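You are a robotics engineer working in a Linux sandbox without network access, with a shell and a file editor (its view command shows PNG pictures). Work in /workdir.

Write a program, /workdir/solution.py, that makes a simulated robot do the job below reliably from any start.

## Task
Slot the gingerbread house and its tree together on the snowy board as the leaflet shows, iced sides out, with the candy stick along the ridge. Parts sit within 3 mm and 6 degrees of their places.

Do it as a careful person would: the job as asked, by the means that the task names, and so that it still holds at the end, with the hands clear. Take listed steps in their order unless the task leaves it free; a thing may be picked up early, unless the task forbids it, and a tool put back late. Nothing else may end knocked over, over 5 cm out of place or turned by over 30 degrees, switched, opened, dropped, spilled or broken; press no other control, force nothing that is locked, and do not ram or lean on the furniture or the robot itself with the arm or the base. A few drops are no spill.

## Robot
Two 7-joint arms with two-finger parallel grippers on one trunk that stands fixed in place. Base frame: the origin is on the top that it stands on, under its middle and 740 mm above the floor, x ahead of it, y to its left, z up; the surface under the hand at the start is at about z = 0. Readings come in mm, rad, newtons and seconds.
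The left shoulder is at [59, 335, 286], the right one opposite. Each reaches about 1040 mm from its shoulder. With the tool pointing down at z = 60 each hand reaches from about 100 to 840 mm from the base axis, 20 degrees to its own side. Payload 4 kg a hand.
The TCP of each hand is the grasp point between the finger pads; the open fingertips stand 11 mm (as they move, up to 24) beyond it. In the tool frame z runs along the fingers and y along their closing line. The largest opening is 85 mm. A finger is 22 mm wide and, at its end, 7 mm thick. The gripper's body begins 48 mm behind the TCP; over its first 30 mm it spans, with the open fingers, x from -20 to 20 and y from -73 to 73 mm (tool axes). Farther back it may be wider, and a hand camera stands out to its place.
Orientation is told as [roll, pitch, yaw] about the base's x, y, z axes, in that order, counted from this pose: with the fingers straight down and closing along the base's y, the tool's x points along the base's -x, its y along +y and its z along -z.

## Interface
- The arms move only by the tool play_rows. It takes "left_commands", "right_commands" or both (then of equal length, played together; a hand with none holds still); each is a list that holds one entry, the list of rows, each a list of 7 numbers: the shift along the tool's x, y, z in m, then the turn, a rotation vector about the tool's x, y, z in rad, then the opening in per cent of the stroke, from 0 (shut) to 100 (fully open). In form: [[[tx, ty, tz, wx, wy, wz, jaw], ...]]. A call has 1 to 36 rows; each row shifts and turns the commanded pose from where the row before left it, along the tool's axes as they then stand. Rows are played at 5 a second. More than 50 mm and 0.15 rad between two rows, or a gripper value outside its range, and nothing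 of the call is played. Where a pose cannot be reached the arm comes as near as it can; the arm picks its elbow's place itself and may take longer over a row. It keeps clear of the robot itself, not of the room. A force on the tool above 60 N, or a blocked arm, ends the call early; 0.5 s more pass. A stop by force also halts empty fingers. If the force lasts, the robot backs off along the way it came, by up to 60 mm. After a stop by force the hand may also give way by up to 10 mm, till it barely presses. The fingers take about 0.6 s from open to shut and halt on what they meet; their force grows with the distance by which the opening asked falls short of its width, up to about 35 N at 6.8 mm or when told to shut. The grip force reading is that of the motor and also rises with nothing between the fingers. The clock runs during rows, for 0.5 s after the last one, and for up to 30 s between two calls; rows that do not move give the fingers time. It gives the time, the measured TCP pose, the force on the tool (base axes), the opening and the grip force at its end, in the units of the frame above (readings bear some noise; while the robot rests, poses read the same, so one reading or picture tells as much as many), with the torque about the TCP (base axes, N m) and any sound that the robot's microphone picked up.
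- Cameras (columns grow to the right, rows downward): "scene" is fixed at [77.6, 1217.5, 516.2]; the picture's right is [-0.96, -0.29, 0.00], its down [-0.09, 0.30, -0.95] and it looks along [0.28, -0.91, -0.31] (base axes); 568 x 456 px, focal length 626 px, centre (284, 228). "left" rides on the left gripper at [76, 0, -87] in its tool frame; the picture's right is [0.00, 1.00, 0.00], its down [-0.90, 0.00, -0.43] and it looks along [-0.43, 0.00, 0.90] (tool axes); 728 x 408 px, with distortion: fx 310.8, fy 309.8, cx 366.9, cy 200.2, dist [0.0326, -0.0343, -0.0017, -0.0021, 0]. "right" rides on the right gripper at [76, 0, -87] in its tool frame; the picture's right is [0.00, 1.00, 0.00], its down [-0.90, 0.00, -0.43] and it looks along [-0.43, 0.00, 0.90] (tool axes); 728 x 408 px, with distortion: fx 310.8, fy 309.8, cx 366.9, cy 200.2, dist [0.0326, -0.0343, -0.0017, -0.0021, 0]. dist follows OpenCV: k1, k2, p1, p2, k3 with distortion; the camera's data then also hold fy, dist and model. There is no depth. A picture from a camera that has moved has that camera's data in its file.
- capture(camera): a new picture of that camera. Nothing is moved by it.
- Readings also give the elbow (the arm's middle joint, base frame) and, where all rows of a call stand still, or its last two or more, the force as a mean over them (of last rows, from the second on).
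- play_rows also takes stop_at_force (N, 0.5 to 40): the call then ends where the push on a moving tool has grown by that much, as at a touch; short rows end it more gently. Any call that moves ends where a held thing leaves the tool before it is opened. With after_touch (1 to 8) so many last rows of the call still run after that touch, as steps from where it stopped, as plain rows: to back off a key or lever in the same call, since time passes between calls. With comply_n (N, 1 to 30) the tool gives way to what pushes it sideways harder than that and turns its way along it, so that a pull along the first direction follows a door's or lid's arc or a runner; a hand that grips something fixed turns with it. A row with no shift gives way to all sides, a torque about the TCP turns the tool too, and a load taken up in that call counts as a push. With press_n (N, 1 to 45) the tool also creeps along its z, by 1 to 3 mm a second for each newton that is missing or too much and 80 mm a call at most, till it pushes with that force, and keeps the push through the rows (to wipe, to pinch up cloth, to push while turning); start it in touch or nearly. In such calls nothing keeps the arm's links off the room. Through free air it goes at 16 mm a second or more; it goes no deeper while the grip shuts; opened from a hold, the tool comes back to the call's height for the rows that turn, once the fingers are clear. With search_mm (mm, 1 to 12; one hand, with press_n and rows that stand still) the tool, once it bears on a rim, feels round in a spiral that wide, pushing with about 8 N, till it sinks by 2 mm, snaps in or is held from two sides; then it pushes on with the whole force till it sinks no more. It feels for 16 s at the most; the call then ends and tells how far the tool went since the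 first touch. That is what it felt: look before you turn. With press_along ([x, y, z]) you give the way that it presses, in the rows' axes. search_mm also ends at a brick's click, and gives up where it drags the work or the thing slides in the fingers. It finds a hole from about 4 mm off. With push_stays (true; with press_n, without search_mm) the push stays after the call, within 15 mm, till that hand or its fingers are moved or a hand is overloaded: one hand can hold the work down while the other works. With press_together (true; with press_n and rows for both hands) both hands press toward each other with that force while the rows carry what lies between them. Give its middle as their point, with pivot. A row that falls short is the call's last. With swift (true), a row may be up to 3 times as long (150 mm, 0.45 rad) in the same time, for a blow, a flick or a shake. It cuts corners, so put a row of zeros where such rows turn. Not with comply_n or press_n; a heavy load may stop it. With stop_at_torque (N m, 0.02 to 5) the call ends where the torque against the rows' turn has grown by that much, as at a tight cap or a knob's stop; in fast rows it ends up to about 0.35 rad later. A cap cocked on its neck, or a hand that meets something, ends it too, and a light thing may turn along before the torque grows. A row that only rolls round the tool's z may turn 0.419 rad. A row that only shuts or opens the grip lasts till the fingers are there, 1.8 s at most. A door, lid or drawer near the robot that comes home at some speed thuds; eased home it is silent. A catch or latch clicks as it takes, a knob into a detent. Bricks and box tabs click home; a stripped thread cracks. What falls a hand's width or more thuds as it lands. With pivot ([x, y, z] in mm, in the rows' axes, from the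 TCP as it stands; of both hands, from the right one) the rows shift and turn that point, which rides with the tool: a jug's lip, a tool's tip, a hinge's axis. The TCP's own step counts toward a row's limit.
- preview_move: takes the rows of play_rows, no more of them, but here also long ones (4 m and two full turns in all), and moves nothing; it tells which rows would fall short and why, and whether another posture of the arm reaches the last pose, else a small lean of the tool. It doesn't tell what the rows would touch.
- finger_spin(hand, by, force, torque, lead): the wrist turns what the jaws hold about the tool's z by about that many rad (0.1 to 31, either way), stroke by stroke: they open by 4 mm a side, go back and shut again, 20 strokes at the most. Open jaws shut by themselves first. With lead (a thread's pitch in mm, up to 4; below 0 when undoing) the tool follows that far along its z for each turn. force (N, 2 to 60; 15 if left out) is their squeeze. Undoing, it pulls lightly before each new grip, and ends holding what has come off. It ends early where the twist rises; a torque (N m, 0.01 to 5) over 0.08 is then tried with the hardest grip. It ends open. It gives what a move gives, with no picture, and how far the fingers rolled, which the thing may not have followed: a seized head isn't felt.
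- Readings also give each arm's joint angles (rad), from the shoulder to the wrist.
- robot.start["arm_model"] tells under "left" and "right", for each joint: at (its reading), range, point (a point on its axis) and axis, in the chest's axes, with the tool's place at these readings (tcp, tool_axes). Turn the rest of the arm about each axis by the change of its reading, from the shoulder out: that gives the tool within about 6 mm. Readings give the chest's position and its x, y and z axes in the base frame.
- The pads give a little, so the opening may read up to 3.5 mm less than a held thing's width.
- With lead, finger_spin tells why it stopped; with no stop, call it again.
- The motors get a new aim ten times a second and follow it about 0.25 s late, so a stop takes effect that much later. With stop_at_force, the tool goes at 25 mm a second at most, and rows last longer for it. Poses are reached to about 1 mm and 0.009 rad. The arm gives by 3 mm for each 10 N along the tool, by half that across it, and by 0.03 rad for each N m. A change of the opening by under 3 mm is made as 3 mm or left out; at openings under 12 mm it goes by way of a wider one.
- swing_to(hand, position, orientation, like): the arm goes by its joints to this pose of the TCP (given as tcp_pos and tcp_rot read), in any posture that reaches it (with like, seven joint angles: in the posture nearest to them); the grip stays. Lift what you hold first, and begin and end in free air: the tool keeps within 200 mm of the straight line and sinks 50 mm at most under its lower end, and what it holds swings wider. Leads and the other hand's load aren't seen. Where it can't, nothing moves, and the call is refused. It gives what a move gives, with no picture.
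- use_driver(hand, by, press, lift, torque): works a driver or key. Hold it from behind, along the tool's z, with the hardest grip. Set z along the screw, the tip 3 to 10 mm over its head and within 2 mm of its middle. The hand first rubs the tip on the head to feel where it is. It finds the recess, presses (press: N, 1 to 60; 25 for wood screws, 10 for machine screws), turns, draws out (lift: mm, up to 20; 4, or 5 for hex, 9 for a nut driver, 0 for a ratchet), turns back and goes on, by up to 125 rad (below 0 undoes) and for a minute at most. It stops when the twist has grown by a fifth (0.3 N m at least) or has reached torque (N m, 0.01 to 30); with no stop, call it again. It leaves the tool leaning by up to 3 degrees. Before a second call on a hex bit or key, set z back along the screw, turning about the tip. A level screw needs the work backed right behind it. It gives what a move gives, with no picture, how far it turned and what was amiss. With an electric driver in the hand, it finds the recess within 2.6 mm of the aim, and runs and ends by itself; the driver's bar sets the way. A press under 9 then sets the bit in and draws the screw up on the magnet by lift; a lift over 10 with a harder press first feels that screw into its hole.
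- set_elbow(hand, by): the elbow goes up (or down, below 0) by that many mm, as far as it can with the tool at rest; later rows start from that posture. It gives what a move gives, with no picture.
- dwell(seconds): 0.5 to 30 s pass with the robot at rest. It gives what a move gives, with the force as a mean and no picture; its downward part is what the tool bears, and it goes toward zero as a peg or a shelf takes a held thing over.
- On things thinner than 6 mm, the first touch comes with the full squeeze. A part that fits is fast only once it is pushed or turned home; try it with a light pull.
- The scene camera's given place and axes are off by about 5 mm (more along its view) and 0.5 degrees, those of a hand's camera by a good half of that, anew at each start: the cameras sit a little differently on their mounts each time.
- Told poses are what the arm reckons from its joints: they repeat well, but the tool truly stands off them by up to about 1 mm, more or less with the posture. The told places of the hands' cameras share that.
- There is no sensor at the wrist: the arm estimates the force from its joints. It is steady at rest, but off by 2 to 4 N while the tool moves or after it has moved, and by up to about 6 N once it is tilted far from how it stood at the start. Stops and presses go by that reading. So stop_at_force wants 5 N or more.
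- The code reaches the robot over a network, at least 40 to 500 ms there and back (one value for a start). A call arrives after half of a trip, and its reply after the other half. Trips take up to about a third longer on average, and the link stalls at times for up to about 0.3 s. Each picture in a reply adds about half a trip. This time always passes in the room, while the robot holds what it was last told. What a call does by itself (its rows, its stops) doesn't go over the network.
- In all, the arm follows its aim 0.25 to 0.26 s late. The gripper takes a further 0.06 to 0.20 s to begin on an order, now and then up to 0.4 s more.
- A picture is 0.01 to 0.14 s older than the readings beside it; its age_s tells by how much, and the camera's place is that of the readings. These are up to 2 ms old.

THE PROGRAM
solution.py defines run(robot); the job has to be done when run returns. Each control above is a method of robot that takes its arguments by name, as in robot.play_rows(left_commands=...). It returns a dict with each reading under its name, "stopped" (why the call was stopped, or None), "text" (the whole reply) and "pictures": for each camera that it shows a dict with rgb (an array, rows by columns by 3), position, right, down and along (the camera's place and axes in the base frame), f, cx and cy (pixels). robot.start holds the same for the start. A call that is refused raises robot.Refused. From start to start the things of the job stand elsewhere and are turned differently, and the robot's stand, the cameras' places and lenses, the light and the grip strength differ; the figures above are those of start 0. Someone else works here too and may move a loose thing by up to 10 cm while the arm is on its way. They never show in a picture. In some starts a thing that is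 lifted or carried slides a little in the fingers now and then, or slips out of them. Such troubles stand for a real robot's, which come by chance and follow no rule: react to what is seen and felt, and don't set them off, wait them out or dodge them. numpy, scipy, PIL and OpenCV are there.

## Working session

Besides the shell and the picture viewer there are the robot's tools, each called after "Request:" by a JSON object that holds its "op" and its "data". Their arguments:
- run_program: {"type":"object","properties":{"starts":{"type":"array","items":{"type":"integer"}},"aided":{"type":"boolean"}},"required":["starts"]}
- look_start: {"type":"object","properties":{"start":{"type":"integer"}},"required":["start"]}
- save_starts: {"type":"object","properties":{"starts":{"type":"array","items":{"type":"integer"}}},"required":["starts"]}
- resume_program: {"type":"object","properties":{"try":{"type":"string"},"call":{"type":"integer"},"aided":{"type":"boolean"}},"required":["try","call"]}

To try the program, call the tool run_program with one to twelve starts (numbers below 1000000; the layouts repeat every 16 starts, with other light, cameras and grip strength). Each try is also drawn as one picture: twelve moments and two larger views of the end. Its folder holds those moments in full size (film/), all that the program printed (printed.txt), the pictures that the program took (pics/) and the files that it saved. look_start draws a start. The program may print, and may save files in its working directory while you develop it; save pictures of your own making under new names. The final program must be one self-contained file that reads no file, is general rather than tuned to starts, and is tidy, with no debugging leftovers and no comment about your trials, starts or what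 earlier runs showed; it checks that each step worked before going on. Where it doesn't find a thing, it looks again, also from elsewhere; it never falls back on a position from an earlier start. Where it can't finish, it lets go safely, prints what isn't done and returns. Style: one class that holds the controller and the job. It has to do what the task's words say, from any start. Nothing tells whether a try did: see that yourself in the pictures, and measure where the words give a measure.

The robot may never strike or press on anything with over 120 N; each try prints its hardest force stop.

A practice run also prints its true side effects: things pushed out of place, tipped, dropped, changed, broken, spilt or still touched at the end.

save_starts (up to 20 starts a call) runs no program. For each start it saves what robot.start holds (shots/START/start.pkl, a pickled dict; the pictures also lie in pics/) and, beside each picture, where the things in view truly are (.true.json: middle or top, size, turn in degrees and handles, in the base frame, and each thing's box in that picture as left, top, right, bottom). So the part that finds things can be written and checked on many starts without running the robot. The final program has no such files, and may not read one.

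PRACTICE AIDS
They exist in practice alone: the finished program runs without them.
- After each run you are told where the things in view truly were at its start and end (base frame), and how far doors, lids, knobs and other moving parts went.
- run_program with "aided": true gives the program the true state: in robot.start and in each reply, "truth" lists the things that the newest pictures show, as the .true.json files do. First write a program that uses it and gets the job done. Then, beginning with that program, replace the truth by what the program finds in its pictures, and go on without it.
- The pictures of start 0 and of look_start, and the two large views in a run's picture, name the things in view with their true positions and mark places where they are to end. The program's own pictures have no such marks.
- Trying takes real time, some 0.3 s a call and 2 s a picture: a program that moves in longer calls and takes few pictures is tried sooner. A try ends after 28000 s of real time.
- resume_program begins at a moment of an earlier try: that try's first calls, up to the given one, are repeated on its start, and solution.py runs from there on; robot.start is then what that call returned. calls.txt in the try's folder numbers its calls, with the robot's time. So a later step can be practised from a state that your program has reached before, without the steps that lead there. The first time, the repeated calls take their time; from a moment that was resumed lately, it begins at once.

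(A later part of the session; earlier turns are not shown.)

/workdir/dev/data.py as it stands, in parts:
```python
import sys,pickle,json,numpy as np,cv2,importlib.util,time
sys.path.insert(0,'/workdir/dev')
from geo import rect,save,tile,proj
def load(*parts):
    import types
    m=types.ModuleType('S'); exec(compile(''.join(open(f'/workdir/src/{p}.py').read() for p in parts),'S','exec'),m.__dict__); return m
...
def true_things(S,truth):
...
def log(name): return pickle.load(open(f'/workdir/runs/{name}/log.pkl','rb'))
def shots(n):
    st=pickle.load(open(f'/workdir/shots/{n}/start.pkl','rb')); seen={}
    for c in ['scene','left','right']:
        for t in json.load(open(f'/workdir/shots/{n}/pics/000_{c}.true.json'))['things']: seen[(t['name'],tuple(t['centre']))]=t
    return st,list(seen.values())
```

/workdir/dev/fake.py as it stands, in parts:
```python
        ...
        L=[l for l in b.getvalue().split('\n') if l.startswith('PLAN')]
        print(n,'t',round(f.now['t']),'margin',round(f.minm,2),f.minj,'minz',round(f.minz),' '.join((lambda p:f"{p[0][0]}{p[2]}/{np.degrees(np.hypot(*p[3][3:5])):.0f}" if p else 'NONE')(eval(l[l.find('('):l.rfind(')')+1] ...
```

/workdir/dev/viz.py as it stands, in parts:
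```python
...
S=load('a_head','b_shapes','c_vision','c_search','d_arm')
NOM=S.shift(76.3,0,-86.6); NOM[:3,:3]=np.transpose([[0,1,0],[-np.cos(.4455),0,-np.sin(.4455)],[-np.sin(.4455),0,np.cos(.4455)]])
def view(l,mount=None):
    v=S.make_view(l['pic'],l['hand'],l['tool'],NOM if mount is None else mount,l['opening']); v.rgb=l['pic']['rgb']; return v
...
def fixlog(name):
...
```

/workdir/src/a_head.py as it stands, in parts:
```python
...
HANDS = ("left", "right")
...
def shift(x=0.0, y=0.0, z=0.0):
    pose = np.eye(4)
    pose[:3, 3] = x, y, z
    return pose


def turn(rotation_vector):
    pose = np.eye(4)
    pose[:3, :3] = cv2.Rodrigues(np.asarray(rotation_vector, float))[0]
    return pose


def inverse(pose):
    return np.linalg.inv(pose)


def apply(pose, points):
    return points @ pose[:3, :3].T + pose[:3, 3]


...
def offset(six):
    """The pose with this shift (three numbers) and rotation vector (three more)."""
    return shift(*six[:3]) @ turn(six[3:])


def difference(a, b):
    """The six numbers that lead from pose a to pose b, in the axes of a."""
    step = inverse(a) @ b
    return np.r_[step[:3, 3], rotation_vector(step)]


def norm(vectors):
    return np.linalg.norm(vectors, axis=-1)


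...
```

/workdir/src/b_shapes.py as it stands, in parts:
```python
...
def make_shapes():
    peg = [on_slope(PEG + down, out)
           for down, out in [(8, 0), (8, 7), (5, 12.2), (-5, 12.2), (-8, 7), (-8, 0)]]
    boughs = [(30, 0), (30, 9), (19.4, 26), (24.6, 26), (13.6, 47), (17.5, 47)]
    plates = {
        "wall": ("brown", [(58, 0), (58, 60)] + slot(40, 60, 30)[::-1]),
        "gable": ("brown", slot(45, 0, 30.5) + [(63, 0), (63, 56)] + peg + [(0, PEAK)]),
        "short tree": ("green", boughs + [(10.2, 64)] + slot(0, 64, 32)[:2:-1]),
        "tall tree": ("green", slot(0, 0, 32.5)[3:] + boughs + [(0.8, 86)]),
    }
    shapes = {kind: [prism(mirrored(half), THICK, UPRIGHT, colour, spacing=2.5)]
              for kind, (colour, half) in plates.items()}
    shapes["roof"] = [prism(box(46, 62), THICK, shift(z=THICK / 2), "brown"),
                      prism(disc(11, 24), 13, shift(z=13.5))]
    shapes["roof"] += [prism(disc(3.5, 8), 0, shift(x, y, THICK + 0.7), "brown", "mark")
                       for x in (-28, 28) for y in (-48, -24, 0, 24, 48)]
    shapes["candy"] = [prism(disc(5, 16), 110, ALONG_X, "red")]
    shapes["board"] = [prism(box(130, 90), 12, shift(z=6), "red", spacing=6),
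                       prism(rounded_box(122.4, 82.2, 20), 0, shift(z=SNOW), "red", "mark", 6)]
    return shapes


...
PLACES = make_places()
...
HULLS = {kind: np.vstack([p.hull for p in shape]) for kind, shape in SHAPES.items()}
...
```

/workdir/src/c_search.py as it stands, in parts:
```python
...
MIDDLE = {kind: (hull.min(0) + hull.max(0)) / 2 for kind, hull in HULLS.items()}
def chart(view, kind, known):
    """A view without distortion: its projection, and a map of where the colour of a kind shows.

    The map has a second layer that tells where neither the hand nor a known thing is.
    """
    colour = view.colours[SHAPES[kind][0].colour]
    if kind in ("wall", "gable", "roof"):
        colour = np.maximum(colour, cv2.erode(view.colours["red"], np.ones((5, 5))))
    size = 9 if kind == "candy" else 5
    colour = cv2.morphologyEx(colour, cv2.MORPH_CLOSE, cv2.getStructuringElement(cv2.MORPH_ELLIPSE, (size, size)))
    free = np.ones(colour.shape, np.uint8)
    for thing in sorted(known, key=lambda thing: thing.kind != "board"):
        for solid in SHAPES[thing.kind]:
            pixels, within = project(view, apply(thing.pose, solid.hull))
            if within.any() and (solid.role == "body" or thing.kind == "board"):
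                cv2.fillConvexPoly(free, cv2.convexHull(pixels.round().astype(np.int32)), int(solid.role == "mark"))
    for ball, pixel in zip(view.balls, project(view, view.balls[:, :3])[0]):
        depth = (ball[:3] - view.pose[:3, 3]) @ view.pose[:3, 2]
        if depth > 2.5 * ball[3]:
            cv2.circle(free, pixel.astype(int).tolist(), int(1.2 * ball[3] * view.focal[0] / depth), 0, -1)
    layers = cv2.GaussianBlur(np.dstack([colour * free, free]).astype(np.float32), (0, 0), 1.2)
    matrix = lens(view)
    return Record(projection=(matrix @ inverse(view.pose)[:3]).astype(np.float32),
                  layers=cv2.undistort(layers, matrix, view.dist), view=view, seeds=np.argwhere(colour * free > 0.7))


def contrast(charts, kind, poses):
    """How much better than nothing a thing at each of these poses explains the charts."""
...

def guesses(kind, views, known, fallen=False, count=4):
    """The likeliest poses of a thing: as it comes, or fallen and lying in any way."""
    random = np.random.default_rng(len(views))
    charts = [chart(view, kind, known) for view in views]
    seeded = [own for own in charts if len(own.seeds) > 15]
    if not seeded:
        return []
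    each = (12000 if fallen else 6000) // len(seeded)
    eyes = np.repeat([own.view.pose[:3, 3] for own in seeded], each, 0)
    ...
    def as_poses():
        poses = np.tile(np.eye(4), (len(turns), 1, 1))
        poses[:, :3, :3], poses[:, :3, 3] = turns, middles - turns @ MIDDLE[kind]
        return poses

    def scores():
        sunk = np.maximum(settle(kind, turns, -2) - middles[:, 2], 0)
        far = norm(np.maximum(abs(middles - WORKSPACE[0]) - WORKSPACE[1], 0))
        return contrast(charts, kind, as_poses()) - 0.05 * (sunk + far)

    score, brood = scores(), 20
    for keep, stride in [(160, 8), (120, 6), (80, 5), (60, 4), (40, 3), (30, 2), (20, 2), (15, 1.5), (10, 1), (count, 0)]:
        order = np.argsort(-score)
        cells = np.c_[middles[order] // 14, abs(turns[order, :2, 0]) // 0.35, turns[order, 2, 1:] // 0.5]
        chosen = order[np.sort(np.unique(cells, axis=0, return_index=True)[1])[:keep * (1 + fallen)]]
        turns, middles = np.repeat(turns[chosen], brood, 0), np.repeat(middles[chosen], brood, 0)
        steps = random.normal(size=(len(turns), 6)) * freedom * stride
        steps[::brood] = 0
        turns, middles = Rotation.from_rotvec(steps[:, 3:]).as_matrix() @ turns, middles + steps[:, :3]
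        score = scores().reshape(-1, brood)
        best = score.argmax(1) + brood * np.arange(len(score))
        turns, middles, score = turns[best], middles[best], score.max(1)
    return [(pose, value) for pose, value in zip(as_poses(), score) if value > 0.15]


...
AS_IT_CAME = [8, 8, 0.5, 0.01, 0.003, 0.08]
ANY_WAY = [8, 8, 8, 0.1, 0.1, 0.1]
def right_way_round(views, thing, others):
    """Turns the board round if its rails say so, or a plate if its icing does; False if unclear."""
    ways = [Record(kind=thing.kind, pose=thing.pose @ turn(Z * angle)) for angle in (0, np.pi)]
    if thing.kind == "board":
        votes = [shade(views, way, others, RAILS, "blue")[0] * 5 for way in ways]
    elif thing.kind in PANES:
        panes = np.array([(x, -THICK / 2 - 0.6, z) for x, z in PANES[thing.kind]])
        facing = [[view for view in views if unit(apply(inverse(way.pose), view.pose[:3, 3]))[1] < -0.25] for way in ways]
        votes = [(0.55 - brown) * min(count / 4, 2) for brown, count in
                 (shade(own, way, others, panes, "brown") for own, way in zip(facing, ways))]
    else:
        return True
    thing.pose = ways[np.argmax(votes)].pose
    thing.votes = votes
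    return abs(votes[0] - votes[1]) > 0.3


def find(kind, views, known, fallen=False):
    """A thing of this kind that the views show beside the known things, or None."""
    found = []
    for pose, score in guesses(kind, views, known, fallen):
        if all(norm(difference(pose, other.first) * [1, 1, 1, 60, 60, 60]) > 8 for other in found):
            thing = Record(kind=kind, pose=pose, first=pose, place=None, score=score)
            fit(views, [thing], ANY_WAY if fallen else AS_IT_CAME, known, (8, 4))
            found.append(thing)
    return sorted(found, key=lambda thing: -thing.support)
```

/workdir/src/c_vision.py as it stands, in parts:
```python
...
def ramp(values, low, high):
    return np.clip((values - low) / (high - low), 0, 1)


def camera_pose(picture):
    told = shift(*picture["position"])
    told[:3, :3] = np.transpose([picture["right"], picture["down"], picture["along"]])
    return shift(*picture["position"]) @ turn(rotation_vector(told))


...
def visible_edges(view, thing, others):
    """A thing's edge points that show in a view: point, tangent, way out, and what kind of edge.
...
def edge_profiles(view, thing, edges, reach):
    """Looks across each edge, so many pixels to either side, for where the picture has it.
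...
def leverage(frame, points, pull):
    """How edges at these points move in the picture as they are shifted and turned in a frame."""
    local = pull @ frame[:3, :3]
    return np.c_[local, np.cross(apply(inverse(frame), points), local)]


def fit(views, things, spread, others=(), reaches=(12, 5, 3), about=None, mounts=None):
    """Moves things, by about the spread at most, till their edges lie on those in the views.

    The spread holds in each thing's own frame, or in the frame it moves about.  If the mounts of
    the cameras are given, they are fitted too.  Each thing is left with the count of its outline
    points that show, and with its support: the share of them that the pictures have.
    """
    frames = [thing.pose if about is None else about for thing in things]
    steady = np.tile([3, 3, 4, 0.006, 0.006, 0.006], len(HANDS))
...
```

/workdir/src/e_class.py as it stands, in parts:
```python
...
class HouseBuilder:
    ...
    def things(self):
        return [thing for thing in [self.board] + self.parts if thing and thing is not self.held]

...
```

View /tmp/a.png

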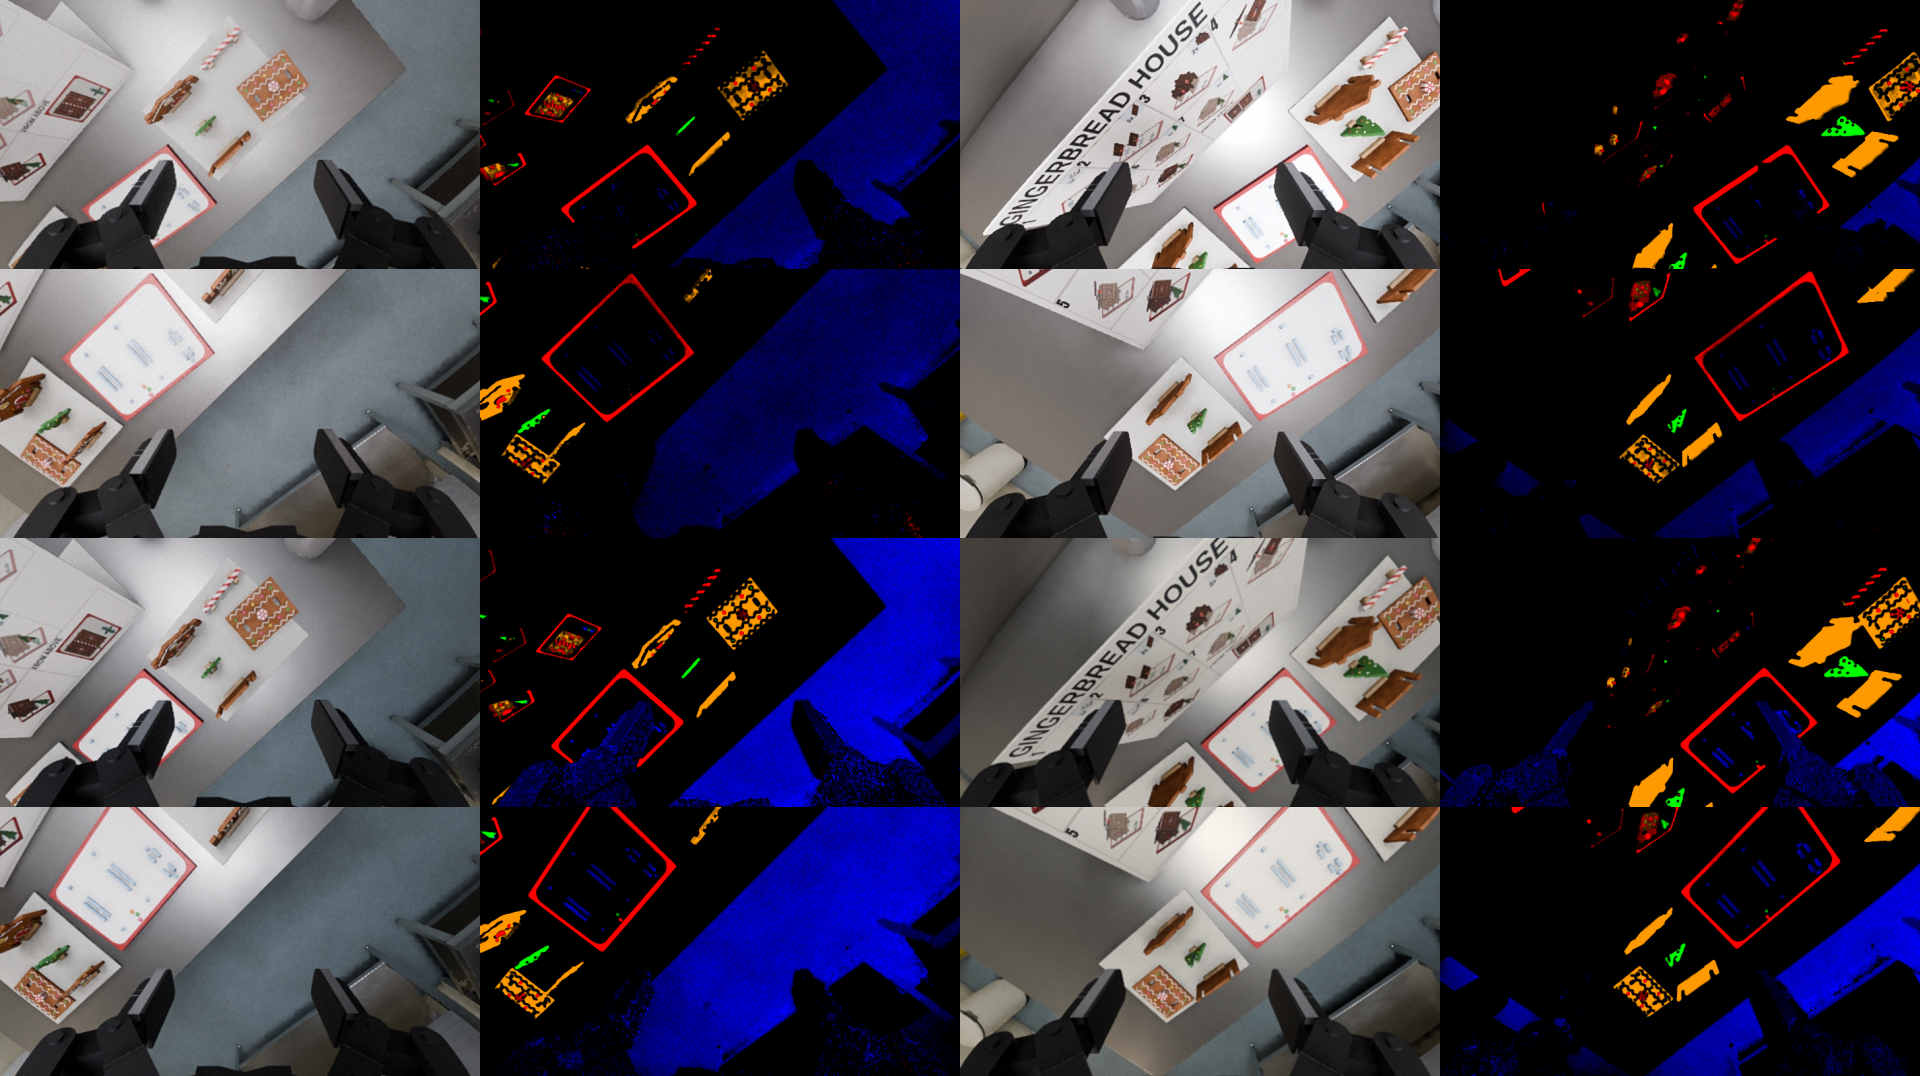

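```bash
cd /workdir; python3 - <<'E'
s=open('src/c_search.py').read()
s=s.replace('''    size = 9 if kind == "candy" else 5
''','''    size = {"candy": 9, "roof": 13}.get(kind, 5)
''')
open('src/c_search.py','w').write(s)
E
cat > /tmp/t1.py <<'E'
import sys; sys.path.insert(0,'/workdir/dev')
from viz import *
for r in sys.argv[1:]:
    L=log(r)[:4]
    st,truth=shots(int(r.split('start')[1]))
    for l in L: truth+=l['truth']
    T=true_things(S,list({(t['name'],tuple(t['centre'])):t for t in truth}.values()))
    mounts={h:S.inverse(l['tool'])@S.camera_pose(l['pic']) for l,h in zip(L[:2],S.HANDS)}
    mounts={h:NOM.copy() for h in S.HANDS}
    V=[view(l,mounts[l['hand']]) for l in L]
    known=[]
    t0=time.time()
    print(r)
    for kind in ['board','roof','roof','gable','gable','wall','wall','tall tree','short tree','candy','roof','gable','wall','tall tree','short tree','candy']:
        c=S.find(kind,V,known)
        def err(p): 
            d=[S.difference(t.pose,p.pose) for t in T if t.kind==kind]
            return min(d,key=lambda d:S.norm(d[:3])) if d else np.zeros(6)+999
        print('  ',kind,[(round(p.score,2),round(p.support,2),int(p.shown),round(S.norm(err(p)[:3]),1)) for p in c])
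        if c and len([k for k in known if k.kind==kind])<(2 if kind in('roof','gable','wall') else 1):
            S.right_way_round(V,c[0],known); known.append(c[0])
            S.fit(V,known if kind!='board' else [c[0]],S.AS_IT_CAME,[],(5,3),mounts=mounts) if kind in('board',) or len(known)==7 else None
    print('  t',time.time()-t0)
E
python3 /tmp/t1.py 006_start1 006_start6 008_start3 008_start7 008_start9 2>&1 | sed 's/np.float64//g'
```

```text
006_start1
   board [((1.34), (0.83), 922, (4.7)), ((0.33), (0.58), 893, (17.0)), ((0.27), (0.32), 1026, (55.0)), ((0.24), (0.32), 859, (52.9))]
   roof [((0.58), (0.7), 395, (2.0)), ((0.72), (0.55), 464, (1.8)), ((0.8), (0.5), 467, (1.7))]
   roof [((0.72), (0.55), 463, (1.9)), ((0.8), (0.52), 466, (1.9)), ((0.47), (0.23), 456, (12.4))]
   gable [((1.03), (0.75), 510, (1.9)), ((1.16), (0.75), 509, (1.9))]
   gable [((0.7), (0.77), 371, (2.9)), ((0.72), (0.76), 371, (2.9)), ((0.41), (0.41), 420, (155.6))]
   wall [((1.17), (0.88), 381, (2.6)), ((1.04), (0.75), 414, (2.2))]
   wall [((1.03), (0.75), 414, (2.2)), ((0.5), (0.47), 396, (22.9))]
   tall tree [((0.73), (0.84), 227, (4.2)), ((1.11), (0.65), 315, (474.7))]
   short tree [((1.21), (0.83), 285, (3.5)), ((1.24), (0.82), 285, (3.5)), ((1.04), (0.82), 284, (3.5)), ((0.58), (0.26), 281, (4.9))]
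   candy [((0.42), (0.64), 178, (4.8)), ((0.44), (0.59), 178, (5.3))]
   roof []
   gable []
   wall []
   tall tree []
   short tree []
   candy []
  t 4.44239068031311
006_start6
   board [((1.4), (0.63), 994, (6.9))]
   roof [((0.72), (0.66), 404, (7.5)), ((0.78), (0.66), 404, (7.5)), ((0.96), (0.62), 437, (2.2)), ((0.48), (0.54), 439, (8.3))]
   roof [((0.94), (0.63), 437, (2.3)), ((0.97), (0.57), 438, (2.3)), ((0.39), (0.26), 456, (7.9)), ((0.39), (0.24), 450, (8.1))]
   gable [((1.06), (0.82), 522, (3.5)), ((0.84), (0.8), 373, (4.3))]
   gable [((0.8), (0.8), 373, (4.3)), ((0.84), (0.8), 372, (4.3)), ((0.38), (0.43), 418, (150.6)), ((0.41), (0.36), 436, (150.4))]
   wall [((1.13), (0.92), 376, (5.4)), ((0.98), (0.74), 428, (3.6))]
   wall [((0.99), (0.74), 428, (3.6)), ((0.41), (0.54), 397, (25.0))]
   tall tree [((1.17), (0.67), 318, (478.1)), ((1.29), (0.66), 318, (478.1)), ((0.85), (0.66), 315, (478.1))]
   short tree [((0.66), (0.73), 214, (469.4)), ((0.65), (0.73), 214, (469.4)), ((0.34), (0.22), 217, (480.9))]
   candy [((0.6), (0.66), 175, (8.0)), ((0.6), (0.64), 175, (10.1))]
   roof []
   gable []
   wall []
   tall tree []
   short tree []
   candy []
  t 4.22934889793396
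008_start3
   board [((1.82), (0.82), 1023, (3.0)), ((0.64), (0.37), 977, (54.2)), ((0.32), (0.34), 976, (56.3))]
   roof [((0.93), (0.75), 448, (3.7)), ((0.6), (0.64), 453, (6.4)), ((0.64), (0.64), 453, (6.4))]
   roof [((0.65), (0.64), 453, (6.4)), ((0.16), (0.27), 456, (32.8)), ((0.16), (0.2), 445, (8.9))]
   gable [((0.84), (0.86), 383, (4.3)), ((0.85), (0.85), 383, (4.2)), ((0.88), (0.76), 438, (5.0))]
   gable [((0.87), (0.77), 438, (5.0)), ((0.82), (0.76), 439, (5.0))]
   wall [((1.48), (0.86), 491, (4.5)), ((0.81), (0.46), 526, (19.2))]
   wall [((0.61), (0.79), 377, (4.4)), ((0.45), (0.78), 377, (4.4))]
   tall tree [((1.1), (0.83), 314, (5.1)), ((0.59), (0.44), 323, (8.1))]
   short tree [((0.58), (0.86), 206, (4.2)), ((0.57), (0.86), 206, (4.2)), ((0.55), (0.85), 206, (4.0))]
   candy []
   roof []
   gable []
   wall []
   tall tree []
   short tree []
   candy []
  t 4.591456890106201
008_start7
   board [((1.48), (0.95), 1023, (3.7)), ((0.19), (0.44), 826, (57.4)), ((0.17), (0.33), 953, (55.5))]
   roof [((0.81), (0.75), 453, (2.4)), ((0.76), (0.73), 453, (2.4)), ((0.56), (0.73), 453, (2.4)), ((0.5), (0.72), 399, (0.5))]
   roof [((0.49), (0.72), 399, (0.4)), ((0.16), (0.33), 413, (22.2))]
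   gable [((0.89), (0.85), 447, (0.9)), ((0.81), (0.85), 383, (1.6)), ((0.76), (0.84), 383, (1.6))]
   gable [((0.76), (0.85), 383, (1.6)), ((0.82), (0.85), 383, (1.6)), ((0.43), (0.38), 563, (154.3))]
   wall [((1.3), (0.87), 495, (1.6)), ((0.74), (0.84), 375, (1.3))]
   wall [((0.74), (0.84), 375, (1.3)), ((0.58), (0.84), 375, (1.3))]
   tall tree [((0.66), (0.87), 218, (1.4)), ((0.95), (0.67), 265, (470.7)), ((0.86), (0.67), 265, (470.7))]
   short tree [((1.09), (0.86), 252, (0.7)), ((1.06), (0.85), 251, (0.7)), ((0.56), (0.5), 260, (5.3)), ((0.52), (0.33), 256, (10.8))]
   candy [((0.19), (0.63), 178, (5.1)), ((0.19), (0.61), 178, (4.6)), ((0.16), (0.56), 178, (16.8))]
   roof []
   gable []
   wall []
   tall tree []
   short tree []
   candy []
  t 4.2212114334106445
008_start9
   board [((1.08), (0.66), 989, (4.5))]
   roof [((0.98), (0.85), 432, (2.1)), ((0.77), (0.85), 431, (2.1)), ((0.91), (0.79), 452, (2.0)), ((0.94), (0.78), 452, (2.0))]
   roof [((0.94), (0.78), 452, (2.0)), ((0.56), (0.74), 453, (2.0)), ((0.46), (0.28), 456, (11.9))]
   gable [((0.95), (0.85), 387, (2.8)), ((1.07), (0.8), 487, (1.2)), ((0.53), (0.38), 559, (153.0))]
   gable [((1.05), (0.8), 487, (1.2)), ((0.54), (0.37), 559, (153.0))]
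   wall [((1.51), (0.9), 501, (2.4)), ((0.78), (0.47), 544, (22.6))]
   wall [((0.72), (0.84), 377, (1.5))]
   tall tree [((0.79), (0.85), 220, (2.3)), ((1.04), (0.65), 304, (470.5)), ((0.35), (0.31), 301, (481.8))]
   short tree [((1.12), (0.85), 278, (1.7)), ((1.14), (0.85), 278, (1.7)), ((0.76), (0.84), 278, (1.7)), ((0.71), (0.4), 281, (4.8))]
   candy [((0.57), (0.63), 178, (6.0)), ((0.58), (0.62), 178, (5.5))]
   roof []
   gable []
   wall []
   tall tree []
   short tree []
   candy []
  t 3.8742897510528564
```

```bash
cd /workdir; python3 - <<'E'
s=open('src/c_search.py').read()
s=s.replace('''        colour = np.maximum(colour, cv2.erode(view.colours["red"], np.ones((5, 5))))
''','''        colour = np.maximum(colour, cv2.erode(view.colours["red"], np.ones((5, 5))))
    if kind == "candy":
        colour = ramp(colour, 0.05, 0.45)
''')
s=s.replace('def guesses(kind, views, known, fallen=False, count=4):','def guesses(kind, views, known, fallen):')
s=s.replace('''(40, 3), (30, 2), (20, 2), (15, 1.5), (10, 1), (count, 0)]:''','''(40, 3), (30, 2), (25, 2), (20, 1.5), (20, 1)]:''')
s=s.replace('''    return [(pose, value) for pose, value in zip(as_poses(), score) if value > 0.15]
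''','''    kept = []
    for index in np.argsort(-score):
        pose = as_poses()[index]
        if score[index] > max(0.15, 0.3 * score.max()) and all(mismatch(kind, pose, other) > 8 for other in kept):
            kept.append(pose)
    return kept[:8 if fallen else 4]
''')
s=s.replace('''def guesses(''','''def mismatch(kind, pose, other):
    """How far the corners of a shape at one pose lie from those at another, whichever way round."""
    corners = apply(pose, HULLS[kind])
    return min(norm(corners - apply(other @ turn(Z * angle), HULLS[kind])).max() for angle in (0, np.pi))


def guesses(''')
i=s.index('def find(')
s=s[:i]+'''def middle_of(thing):
    return apply(thing.pose, MIDDLE[thing.kind])


def find(kinds, views, known, fallen=False):
    """Things of these kinds (one for each entry) that the views show beside the known things."""
    wanted, found = list(kinds), []
    while wanted:
        scene, before = known + found, len(found)
        candidates = [Record(kind=kind, pose=pose, place=None)
                      for kind in dict.fromkeys(wanted) for pose in guesses(kind, views, scene, fallen)]
        for thing in candidates:
            fit(views, [thing], ANY_WAY if fallen else AS_IT_CAME, scene, (8, 4))
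        for thing in sorted(candidates, key=lambda thing: -thing.support):
            apart = [norm(middle_of(thing) - middle_of(other)) for other in known + found if other.kind != "board"]
            if thing.kind in wanted and is_seen(thing) and min(apart, default=99) > 22:
                wanted.remove(thing.kind)
                found.append(thing)
        if len(found) == before:
            break
    return found


def is_seen(thing):
    return thing.shown >= 30 and thing.support >= {"candy": 0.4, "roof": 0.45}.get(thing.kind, 0.55)
'''
open('src/c_search.py','w').write(s)
E
cat > /tmp/t1.py <<'E'
import sys; sys.path.insert(0,'/workdir/dev')
from viz import *
for r in sys.argv[1:]:
    L=log(r)[:4]
    st,truth=shots(int(r.split('start')[1]))
    for l in L: truth+=l['truth']
    T=true_things(S,list({(t['name'],tuple(t['centre'])):t for t in truth}.values()))
    mounts={h:NOM.copy() for h in S.HANDS}
    V=[view(l,mounts[l['hand']]) for l in L]
    t0=time.time()
    def err(p): 
        d=[S.difference(t.pose,p.pose) for t in T if t.kind==p.kind]
        return min(d,key=lambda d:S.norm(d[:3])) if d else np.zeros(6)+999
    b=S.find(['board'],V,[]); S.fit(V,b,S.AS_IT_CAME,[],(5,3),mounts=mounts); ok=S.right_way_round(V,b[0],[])
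    P=S.find([k for k in S.PLACES for _ in S.PLACES[k]],V,b)
    S.fit(V,b+P,S.AS_IT_CAME,[],(5,3),mounts=mounts)
    print(r,round(time.time()-t0,1),len(P),[(p.kind,S.right_way_round(V,p,[o for o in b+P if o is not p]),round(p.support,2),round(S.norm(err(p)[:3]),1),round(err(p)[5],2)) for p in b+P])
E
python3 /tmp/t1.py 006_start1 006_start3 006_start5 006_start6 008_start3 008_start7 008_start9 2>&1 | sed 's/np.float64//g;s/np\.//g;s/[()]//g'
```

```text
006_start1 2.4 9 ['board', True, 0.97, 3.6, -0.01, 'wall', True, 0.89, 4.0, -0.01, 'tall tree', True, 0.83, 4.3, 3.12, 'short tree', True, 0.82, 4.0, -0.01, 'gable', True, 0.82, 4.6, -0.01, 'wall', True, 0.83, 4.1, 0.0, 'gable', True, 0.81, 3.0, 0.0, 'roof', True, 0.75, 4.1, 0.0, 'candy', True, 0.59, 5.6, -3.13, 'roof', True, 0.66, 4.0, 0.0]
006_start3 2.3 9 ['board', True, 0.97, 4.0, -0.0, 'wall', True, 0.88, 4.8, 0.0, 'gable', True, 0.86, 4.5, 0.01, 'short tree', True, 0.87, 4.3, -3.12, 'tall tree', True, 0.82, 3.3, 0.01, 'gable', True, 0.8, 3.6, 0.0, 'wall', True, 0.78, 3.5, -0.0, 'roof', True, 0.78, 4.2, -0.01, 'roof', True, 0.65, 3.4, -3.13, 'candy', True, 0.57, 6.0, -3.1]
006_start5 1.8 9 ['board', True, 0.9, 2.5, 0.0, 'gable', False, 0.92, 1.8, 0.01, 'gable', False, 0.89, 2.7, 0.0, 'roof', True, 0.81, 3.1, 0.0, 'wall', True, 0.79, 2.1, 0.01, 'wall', True, 0.81, 3.1, -0.0, 'short tree', True, 0.83, 1.8, 0.02, 'tall tree', True, 0.8, 3.0, -0.02, 'candy', True, 0.64, 2.5, 0.02, 'roof', True, 0.62, 1.4, 0.01]
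006_start6 1.7 9 ['board', True, 0.95, 5.3, -0.0, 'wall', True, 0.92, 5.1, 0.0, 'tall tree', True, 0.84, 5.5, 3.12, 'gable', True, 0.81, 4.0, 0.0, 'short tree', True, 0.82, 3.7, 3.14, 'gable', True, 0.85, 4.7, -0.0, 'wall', True, 0.77, 3.9, 0.01, 'roof', True, 0.73, 3.1, -3.14, 'candy', True, 0.67, 7.2, -3.13, 'roof', True, 0.76, 7.3, 0.0]
008_start3 2.3 9 ['board', True, 0.95, 4.5, -0.0, 'wall', True, 0.86, 4.8, 0.0, 'short tree', True, 0.86, 4.2, -3.12, 'gable', True, 0.85, 4.7, 0.01, 'tall tree', True, 0.83, 4.9, 0.01, 'wall', True, 0.79, 4.7, -0.0, 'gable', True, 0.77, 5.1, 0.0, 'roof', True, 0.78, 4.2, -0.01, 'roof', True, 0.64, 6.4, -3.13, 'candy', True, 0.57, 2.3, 0.04]
008_start7 1.9 9 ['board', True, 0.98, 2.7, -0.01, 'tall tree', True, 0.88, 1.5, 3.12, 'wall', True, 0.88, 1.8, -0.0, 'short tree', True, 0.86, 1.6, 3.13, 'gable', True, 0.85, 0.8, -0.0, 'gable', True, 0.89, 1.6, -0.01, 'roof', True, 0.77, 2.2, 0.0, 'roof', True, 0.72, 0.6, 0.01, 'candy', True, 0.61, 4.1, 3.14, 'wall', False, 0.67, 155.0, -3.11]
008_start9 2.0 9 ['board', True, 0.97, 3.5, 0.0, 'wall', True, 0.9, 2.5, -0.01, 'tall tree', True, 0.86, 2.3, 3.11, 'short tree', True, 0.85, 2.1, 3.14, 'gable', True, 0.86, 2.6, -0.01, 'roof', True, 0.86, 2.3, 0.0, 'gable', True, 0.8, 1.1, 0.0, 'roof', True, 0.79, 1.7, -3.14, 'candy', True, 0.67, 6.5, 3.14, 'wall', True, 0.83, 1.0, 0.01]
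```

```bash
cd /workdir; python3 - <<'E'
s=open('src/c_search.py').read()
old=s[s.index("            apart = [norm(middle_of"):s.index("        if len(found) == before")]
s=s.replace(old,'''            if thing.kind in wanted and is_seen(thing):
                charts = [chart(view, thing.kind, known + found) for view in views]
                if contrast(charts, thing.kind, thing.pose[None]) > 0.15:
                    wanted.remove(thing.kind)
                    found.append(thing)
''')
open('src/c_search.py','w').write(s)
E
python3 /tmp/t1.py 006_start1 006_start3 006_start5 006_start6 008_start3 008_start7 008_start9 2>&1 | sed 's/np.float64//g;s/np\.//g;s/[()]//g;s/True, //g'
```

```text
006_start1 2.8 9 ['board', 0.97, 3.6, -0.01, 'wall', 0.89, 4.0, -0.01, 'tall tree', 0.83, 4.3, 3.12, 'short tree', 0.82, 4.0, -0.01, 'gable', 0.82, 4.6, -0.01, 'wall', 0.83, 4.1, 0.0, 'gable', 0.81, 3.0, 0.0, 'roof', 0.75, 4.1, 0.0, 'candy', 0.59, 5.6, -3.13, 'roof', 0.66, 4.0, 0.0]
006_start3 2.4 9 ['board', 0.97, 4.0, -0.0, 'wall', 0.88, 4.8, 0.0, 'gable', 0.86, 4.5, 0.01, 'short tree', 0.87, 4.3, -3.12, 'tall tree', 0.82, 3.3, 0.01, 'gable', 0.8, 3.6, 0.0, 'wall', 0.78, 3.5, -0.0, 'roof', 0.78, 4.2, -0.01, 'roof', 0.65, 3.4, -3.13, 'candy', 0.57, 6.0, -3.1]
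006_start5 2.1 9 ['board', 0.9, 2.5, 0.0, 'gable', False, 0.92, 1.8, 0.01, 'gable', False, 0.89, 2.7, 0.0, 'roof', 0.81, 3.1, 0.0, 'wall', 0.79, 2.1, 0.01, 'wall', 0.81, 3.1, -0.0, 'short tree', 0.83, 1.8, 0.02, 'tall tree', 0.8, 3.0, -0.02, 'candy', 0.64, 2.5, 0.02, 'roof', 0.62, 1.4, 0.01]
006_start6 2.0 9 ['board', 0.95, 5.3, -0.0, 'wall', 0.92, 5.1, 0.0, 'tall tree', 0.84, 5.5, 3.12, 'gable', 0.81, 4.0, 0.0, 'short tree', 0.82, 3.7, 3.14, 'gable', 0.85, 4.7, -0.0, 'wall', 0.77, 3.9, 0.01, 'roof', 0.73, 3.1, -3.14, 'candy', 0.67, 7.2, -3.13, 'roof', 0.76, 7.3, 0.0]
008_start3 2.3 9 ['board', 0.95, 4.5, -0.0, 'wall', 0.86, 4.8, 0.0, 'short tree', 0.86, 4.2, -3.12, 'gable', 0.85, 4.7, 0.01, 'tall tree', 0.83, 4.9, 0.01, 'wall', 0.79, 4.7, -0.0, 'gable', 0.77, 5.1, 0.0, 'roof', 0.78, 4.2, -0.01, 'roof', 0.64, 6.4, -3.13, 'candy', 0.57, 2.3, 0.04]
008_start7 2.6 9 ['board', 0.98, 2.6, -0.01, 'tall tree', 0.88, 1.5, 3.12, 'wall', 0.87, 1.9, -0.0, 'short tree', 0.87, 1.4, 3.13, 'gable', 0.84, 0.9, -0.0, 'gable', 0.89, 1.4, -0.01, 'roof', 0.77, 2.1, 0.0, 'roof', 0.72, 0.5, 0.01, 'candy', 0.61, 4.6, 3.14, 'wall', 0.82, 1.6, 0.0]
008_start9 2.6 9 ['board', 0.97, 3.5, 0.0, 'wall', 0.9, 2.5, -0.01, 'tall tree', 0.86, 2.3, 3.11, 'short tree', 0.85, 2.1, 3.14, 'gable', 0.86, 2.6, -0.01, 'roof', 0.86, 2.3, 0.0, 'gable', 0.8, 1.1, 0.0, 'roof', 0.79, 1.7, -3.14, 'candy', 0.67, 6.5, 3.14, 'wall', 0.83, 1.0, 0.01]
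```

```bash
cd /workdir; for s in 7 9; do grep asked runs/008_start$s/printed.txt; done; cat runs/007_start5/printed.txt | cut -c1-260; grep -h -A3 "left the tool" runs/006*/printed.txt | cut -c1-600 | head -20; python3 - <<'E'
import pickle
s=pickle.load(open('shots/3/start.pkl','rb')); print(s.keys()); print(s['arm_model']['left']['range']); print({k:v for k,v in s['pictures']['left'].items() if k!='rgb'})
E
```

```text
roof asked 21 (1.8, 21.2, 0.2) 21.2 0.4
roof asked 20.5 (1.5, 21.2, 1.7) 21.2 1.4
roof asked 20 (1.6, 21.2, 1.5) 20.7 2.1
roof asked 19.5 (1.5, 20.7, 1.8) 20.7 1.8
roof asked 19 (1.8, 20.7, 3.4) 20.7 3.7
roof asked 18 (1.9, 20.7, 3.9) 20.7 4.1
wall asked 6.5 (1.6, 6.8, 0.8) 6.8 0.8
wall asked 6 (1.2, 6.8, 1.8) 6.8 1.8
wall asked 5.5 (1.2, 6.8, 2.1) 6.8 2.3
wall asked 5 (1.4, 6.5, 17.3) 6.5 17.4
wall asked 4 (1.5, 6.8, 5.0) 6.8 4.9
wall asked 3 (1.4, 6.5, 7.4) 6.8 6.7
candy asked 9.5 (1.5, 10.0, 0.0) 10.0 0.0
candy asked 9 (1.1, 9.5, 2.3) 9.5 2.1
candy asked 8 (1.2, 9.5, 4.7) 9.5 4.7
candy asked 7 (1.4, 9.5, 4.5) 9.5 4.9
candy asked 5 (5.8, 9.5, 9.0) 9.5 9.1
roof asked 21 (1.4, 21.2, 0.0) 21.2 0.3
roof asked 20.5 (1.4, 21.2, 2.0) 21.2 2.1
roof asked 20 (1.4, 20.8, 2.1) 20.8 2.2
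roof asked 19.5 (1.7, 20.8, 2.6) 20.8 2.3
roof asked 19 (1.3, 20.8, 4.8) 20.8 4.5
roof asked 18 (1.7, 20.4, 6.3) 20.4 6.9
wall asked 6.5 (1.4, 6.8, 2.8) 6.8 2.9
wall asked 6 (1.4, 6.8, 2.7) 6.8 3.1
wall asked 5.5 (1.5, 6.8, 3.7) 6.8 3.6
wall asked 5 (1.1, 6.8, 3.5) 6.8 3.6
wall asked 4 (1.0, 6.8, 8.3) 6.8 8.7
wall asked 3 (1.4, 6.4, 25.4) 6.4 24.7
candy asked 9.5 (1.6, 10.0, 0.2) 10.0 0.0
candy asked 9 (1.3, 9.6, 4.3) 9.6 4.2
candy asked 8 (1.4, 9.6, 18.3) 9.6 18.8
candy asked 7 (1.5, 9.6, 18.2) 9.6 17.6
candy asked 5 (1.2, 9.6, 18.2) 9.6 18.7
['stopped', 'text', 't', 'left_tcp_pos', 'left_tcp_rot', 'left_ft_force', 'left_ft_torque', 'left_opening', 'left_grip_force', 'left_joint angles', 'left_elbow', 'right_tcp_pos', 'right_tcp_rot', 'right_ft_force', 'right_ft_torque', 'right_opening', 'right_gri
asked 23 22.8 0.1
asked 22 21.9 0.3
asked 21 21.6 1.0
asked 20 29.6 0.0
asked 21 21.6 1.2
113.0 carried right [347.1, 6.3, 148.4] q[1.36, 0.52, 0.04, 2.05, 1.03, 0.82, -2.31] f[0.5, 1.3, 0.3] o21.6  []
0.8
    near: gingerbread roof in tool [-0.4  0.  22.4] in board [-104.4    0.7  131. ] yaw 180 tilt 35
    near: gingerbread roof in tool [-0.6  0.5 21.8] in board [-88.1   0.2 112. ] yaw 180 tilt 35
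117.6 in right [374.7, 2.3, 116.5] q[1.32, 0.6, 0.09, 2.06, 1.14, 0.71, -2.38] f[-5.2, 1.8, 3.3] o21.6  []
    left -2.0
    near: gingerbread roof in tool [-2.4  0.4 20.8] in board [-79.1   0.6  99. ] yaw 180 tilt 40
[{'name': 'gingerbread roof', 'centre': [387.0, 1.0, 99.0], 'size': [92.0, 124.0, 20.0], 'yaw': 171.0, 'tilt': 40, 'foot_top_z': [62.0, 137.0]}, {'name': 'gingerbread roof', 'centre': [445.0, 342.0, 18.0], 'size': [92.0, 124.0, 20.0], 'yaw': 90.0, 'tilt': 0, '
56.9 carried right [336.9, 45.0, 166.5] q[1.02, 0.51, 0.13, 1.66, -0.08, 0.98, -0.87] f[-1.2, 0.8, -1.8] o0.0 stopped in row 9 (right hand): the held thing left the tool; the commanded pose is now the measured one []
t: 56.9
left_tcp_pos: [329.4, 560.1, 345.6]
left_tcp_rot: [-0.002, 0.0, 0.986]
--
stopped in row 9 (right hand): the held thing left the tool; the commanded pose is now the measured one
[{'name': 'snowy cake board', 'centre': [455.0, -9.0, 11.0], 'size': [260.0, 180.0, 22.0], 'yaw': 27.0, 'tilt': 0, 'foot_top_z': [0.0, 22.0]}, {'name': 'gingerbread side wall', 'centre': [464.0, -5.0, 44.0], 'size': [116.0, 7.0, 60.0], 'yaw': 117.0, 'tilt': 0, 'foot_top_z': [14.0, 74.0]}, {'name': 'gingerbread gable', 'centre': [558.0, -239.0, 62.0], 'size': [126.0, 7.0, 109.0], 'yaw': 136.0, 'tilt': 0, 'foot_top_z': [8.0, 117.0]}, {'name': 'gingerbread roof', 'centre': [733.0, -247.0, 18.0], 'size': [92.0, 124.0, 20.0], 'yaw': 136.0, 'tilt': 0, 'foot_top_z': [8.0, 28.0]}, {'name': 'short bisc
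PLAN gable ('right', 0, np.float64(6.2), [0.0, 0.0, 94.0, 0.0, -0.0, 0.0]) 0.05
65.0 high right [557.8, -238.4, 169.6] q[0.4, 0.6, 0.36, 1.51, -0.23, 1.07, -0.76] f[-1.0, 0.7, -0.6] o30.0  []
dict_keys(['stopped', 'text', 't', 'left_tcp_pos', 'left_tcp_rot', 'left_ft_force', 'left_ft_torque', 'left_opening', 'left_grip_force', 'left_joint angles', 'left_elbow', 'right_tcp_pos', 'right_tcp_rot', 'right_ft_force', 'right_ft_torque', 'right_opening', 'right_grip_force', 'right_joint angles', 'right_elbow', 'chest position', 'chest axes', 'pictures', 'arm_model'])
[[-3.05433, 3.05433], [-2.19911, 2.19911], [-3.05433, 3.05433], [0.03491, 2.53073], [-3.05433, 3.05433], [-2.04204, 2.04204], [-3.05433, 3.05433]]
{'position': array([205. , 600.9, 399. ]), 'right': array([ 9.e-04,  1.e+00, -2.e-04]), 'down': array([ 9.029e-01, -7.000e-04,  4.300e-01]), 'along': array([ 4.300e-01, -6.000e-04, -9.029e-01]), 'f': 310.8, 'cx': 366.9, 'cy': 200.2, 'fy': 309.8, 'dist': array([ 0.0326, -0.0343, -0.0017, -0.0021,  0.    ]), 'model': 'radial', 'age_s': 0.084}
```

```bash
cd /workdir; df -h . | tail -1; python3 - <<'E'
s=open('src/c_vision.py').read()
i=s.index('def fit(')
s=s[:i]+'''def fit(views, things, spread, others=(), reaches=(12, 5, 3), mounts=None):
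    """Moves things, by about the spread (in their own axes), till their edges lie on those seen.

    Blur lets a colour grow or shrink by part of a pixel, which is fitted along.  So are the mounts
    of the cameras, if they are given.  Each thing is left with the count of its outline points
    that show, and with its support: the share of them that the pictures have.
    """
    stiffness = np.array([np.r_[spread, 0.6]] * len(things) + [[3, 3, 4, 0.006, 0.006, 0.006, 1]] * 2) ** -2.0
    gone, stiffness = np.zeros(stiffness.shape), stiffness.ravel()
    scene = list(things) + [other for other in others if all(other is not thing for thing in things)]
    for thing in things:
        thing.shown, thing.support = 0, 0.0
    for reach in reaches:
        blocks = []
        for index, thing in enumerate(things):
            for view in views:
                edges = visible_edges(view, thing, [other for other in scene if other is not thing])
                if len(edges):
                    place, strength, points, pull = edge_profiles(view, thing, edges, reach)
                    slope = np.zeros((len(edges),) + gone.shape)
                    slope[:, index] = np.c_[leverage(thing.pose, points, pull), edges[:, 9]]
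                    if mounts:
                        slope[:, len(things) + HANDS.index(view.hand), :6] = -leverage(view.pose, points, pull)
                    blocks.append((place - edges[:, 9:] * gone[index, 6], strength,
                                   slope.reshape(len(edges), -1), np.where(edges[:, 9], index, -1)))
        if not blocks:
            return
        place, strength, slope, owner = map(np.concatenate, zip(*blocks))
        step = np.zeros(len(stiffness))
        for width in np.geomspace(reach / 2, max(0.7, reach / 8), 8):
            miss = place - (slope @ step)[:, None]
            belief = strength * np.exp(-0.5 * (miss / width) ** 2)
            weight = strength * belief / (belief.sum(1, keepdims=True) + 0.1) / (1 + width)
            normal = slope.T @ (slope * weight.sum(1)[:, None]) + np.diag(stiffness)
            step += np.linalg.solve(normal, slope.T @ (weight * miss).sum(1) - stiffness * (gone.ravel() + step))
        gone += step.reshape(gone.shape)
        found = (ramp(strength, 0.05, 0.15) * (abs(place - (slope @ step)[:, None]) < 1.3)).max(1)
        moves = [offset(row[:6]) for row in step.reshape(gone.shape)]
        for index, thing in enumerate(things):
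            thing.pose = thing.pose @ moves[index]
            thing.shown = (owner == index).sum()
            thing.support = found[owner == index].sum() / max(thing.shown, 1)
        if mounts:
            for hand, move in zip(HANDS, moves[len(things):]):
                mounts[hand] = mounts[hand] @ move
            for view in views:
                view.pose = view.tool @ mounts[view.hand]
'''
open('src/c_vision.py','w').write(s)
s=open('src/c_search.py').read()
s=s.replace("    thing.votes = votes\n","")
open('src/c_search.py','w').write(s)
E
python3 /tmp/t1.py 006_start1 006_start3 006_start5 006_start6 008_start3 008_start7 008_start9 2>&1 | sed 's/np.float64//g;s/np\.//g;s/[()]//g;s/True, //g'
cat > /tmp/t2.py <<'E'
import sys; sys.path.insert(0,'/workdir/dev')
from viz import *
M=pickle.load(open('/tmp/M.pkl','rb')); print(M.keys())
for n in (1,3,5,6):
    L=fixlog(f'006_start{n}')
    for l in L:
        k=l['tag'].rsplit(' ',1)
        if len(k)<2 or k[1] not in('carried',) or k[0] not in S.PLATES or l['opening']<2: continue
        T=[t for t in true_things(S,l['truth']) if t.kind==k[0]]
        if not T: continue
        t=min(T,key=lambda t:S.norm(t.pose[:3,3]-l['tool'][:3,3]))
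        v=view(l,M[n][l['hand']]); out=[]
        for dz in (0,6,-6):
            p=S.Record(kind=t.kind,pose=t.pose@S.shift(z=dz)); S.fit([v],[p],[1.5,.5,4,.01,.02,.01])
            d=S.difference(t.pose,p.pose); out.append(f'{d[0]:5.1f}{d[1]:5.1f}{d[2]:6.1f}{d[4]*57:5.1f} s{p.support:.2f}')
        print(n,f'{k[0]:11s}',l['opening'],' | '.join(out))
E
python3 /tmp/t2.py
```

```text
/dev/vda        252G  1.9G   80G   3% /
006_start1 2.9 9 ['board', 0.97, 3.2, -0.01, 'wall', 0.91, 3.6, -0.01, 'gable', 0.88, 4.7, 0.0, 'short tree', 0.82, 2.8, -3.14, 'wall', 0.86, 3.3, 0.0, 'gable', 0.8, 2.1, 0.0, 'tall tree', 0.82, 4.0, -0.01, 'roof', 0.75, 4.0, 0.0, 'candy', 0.58, 5.6, 0.01, 'roof', 0.68, 2.2, 3.14]
006_start3 3.2 9 ['board', 0.96, 4.2, -0.0, 'wall', 0.88, 4.6, -0.0, 'gable', 0.85, 4.9, 0.0, 'short tree', 0.85, 4.6, -3.13, 'tall tree', 0.83, 3.8, 0.01, 'gable', 0.8, 3.9, 0.0, 'roof', 0.76, 4.3, 3.13, 'roof', 0.67, 4.2, -3.14, 'candy', 0.51, 14.7, -3.07, 'wall', 0.79, 4.1, 0.0]
006_start5 2.8 9 ['board', 0.93, 2.5, 0.0, 'gable', False, 0.93, 1.4, 0.0, 'gable', False, 0.89, 2.8, -3.14, 'roof', 0.8, 3.3, -3.14, 'wall', 0.79, 2.6, 0.0, 'short tree', 0.84, 2.1, 0.01, 'wall', 0.83, 3.4, 0.0, 'candy', 0.66, 476.7, -0.14, 'tall tree', 0.82, 3.1, -0.01, 'roof', 0.62, 1.9, -0.0]
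006_start6 2.8 9 ['board', 0.96, 5.3, -0.0, 'gable', 0.93, 4.4, 0.0, 'wall', 0.92, 5.8, 0.01, 'short tree', 0.83, 3.5, -3.13, 'gable', 0.83, 3.7, 0.0, 'tall tree', 0.84, 5.6, 3.13, 'wall', 0.78, 3.3, 0.01, 'roof', 0.76, 7.6, 0.0, 'candy', 0.67, 8.5, -3.14, 'roof', 0.62, 1.7, 0.01]
008_start3 3.2 9 ['board', 0.95, 4.7, -0.0, 'gable', 0.87, 4.8, 0.0, 'wall', 0.88, 4.3, 0.0, 'short tree', 0.86, 4.3, 0.01, 'tall tree', 0.84, 5.5, 0.01, 'gable', 0.77, 5.7, 0.0, 'roof', 0.74, 4.1, 3.13, 'roof', 0.67, 7.8, -3.14, 'candy', 0.47, 8.6, 0.05, 'wall', 0.86, 5.4, -0.0]
008_start7 3.2 9 ['board', 0.97, 2.6, -0.01, 'gable', 0.91, 1.4, -0.0, 'wall', 0.87, 1.5, 0.0, 'tall tree', 0.88, 1.4, 3.12, 'gable', 0.84, 1.0, -0.0, 'short tree', 0.85, 1.6, 3.14, 'roof', 0.77, 1.9, 0.0, 'roof', 0.72, 0.4, 0.01, 'candy', 0.61, 4.2, -0.0, 'wall', 0.86, 1.3, 0.0]
008_start9 3.2 9 ['board', 0.96, 3.5, 0.0, 'gable', 0.86, 1.7, -0.0, 'wall', 0.9, 2.6, -0.01, 'gable', 0.82, 1.7, -0.0, 'roof', 0.86, 2.4, 0.0, 'short tree', 0.88, 2.3, -3.14, 'tall tree', 0.85, 2.4, 3.11, 'roof', 0.8, 1.9, -3.14, 'candy', 0.67, 4.9, 3.14, 'wall', 0.88, 1.2, 0.01]
dict_keys([1, 3, 5, 6])Traceback (most recent call last):
  File "/tmp/t2.py", line 12, in <module>
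    v=view(l,M[n][l['hand']]); out=[]
             ~~~~^^^^^^^^^^^
IndexError: only integers, slices (`:`), ellipsis (`...`), numpy.newaxis (`None`) and integer or boolean arrays are valid indices
```

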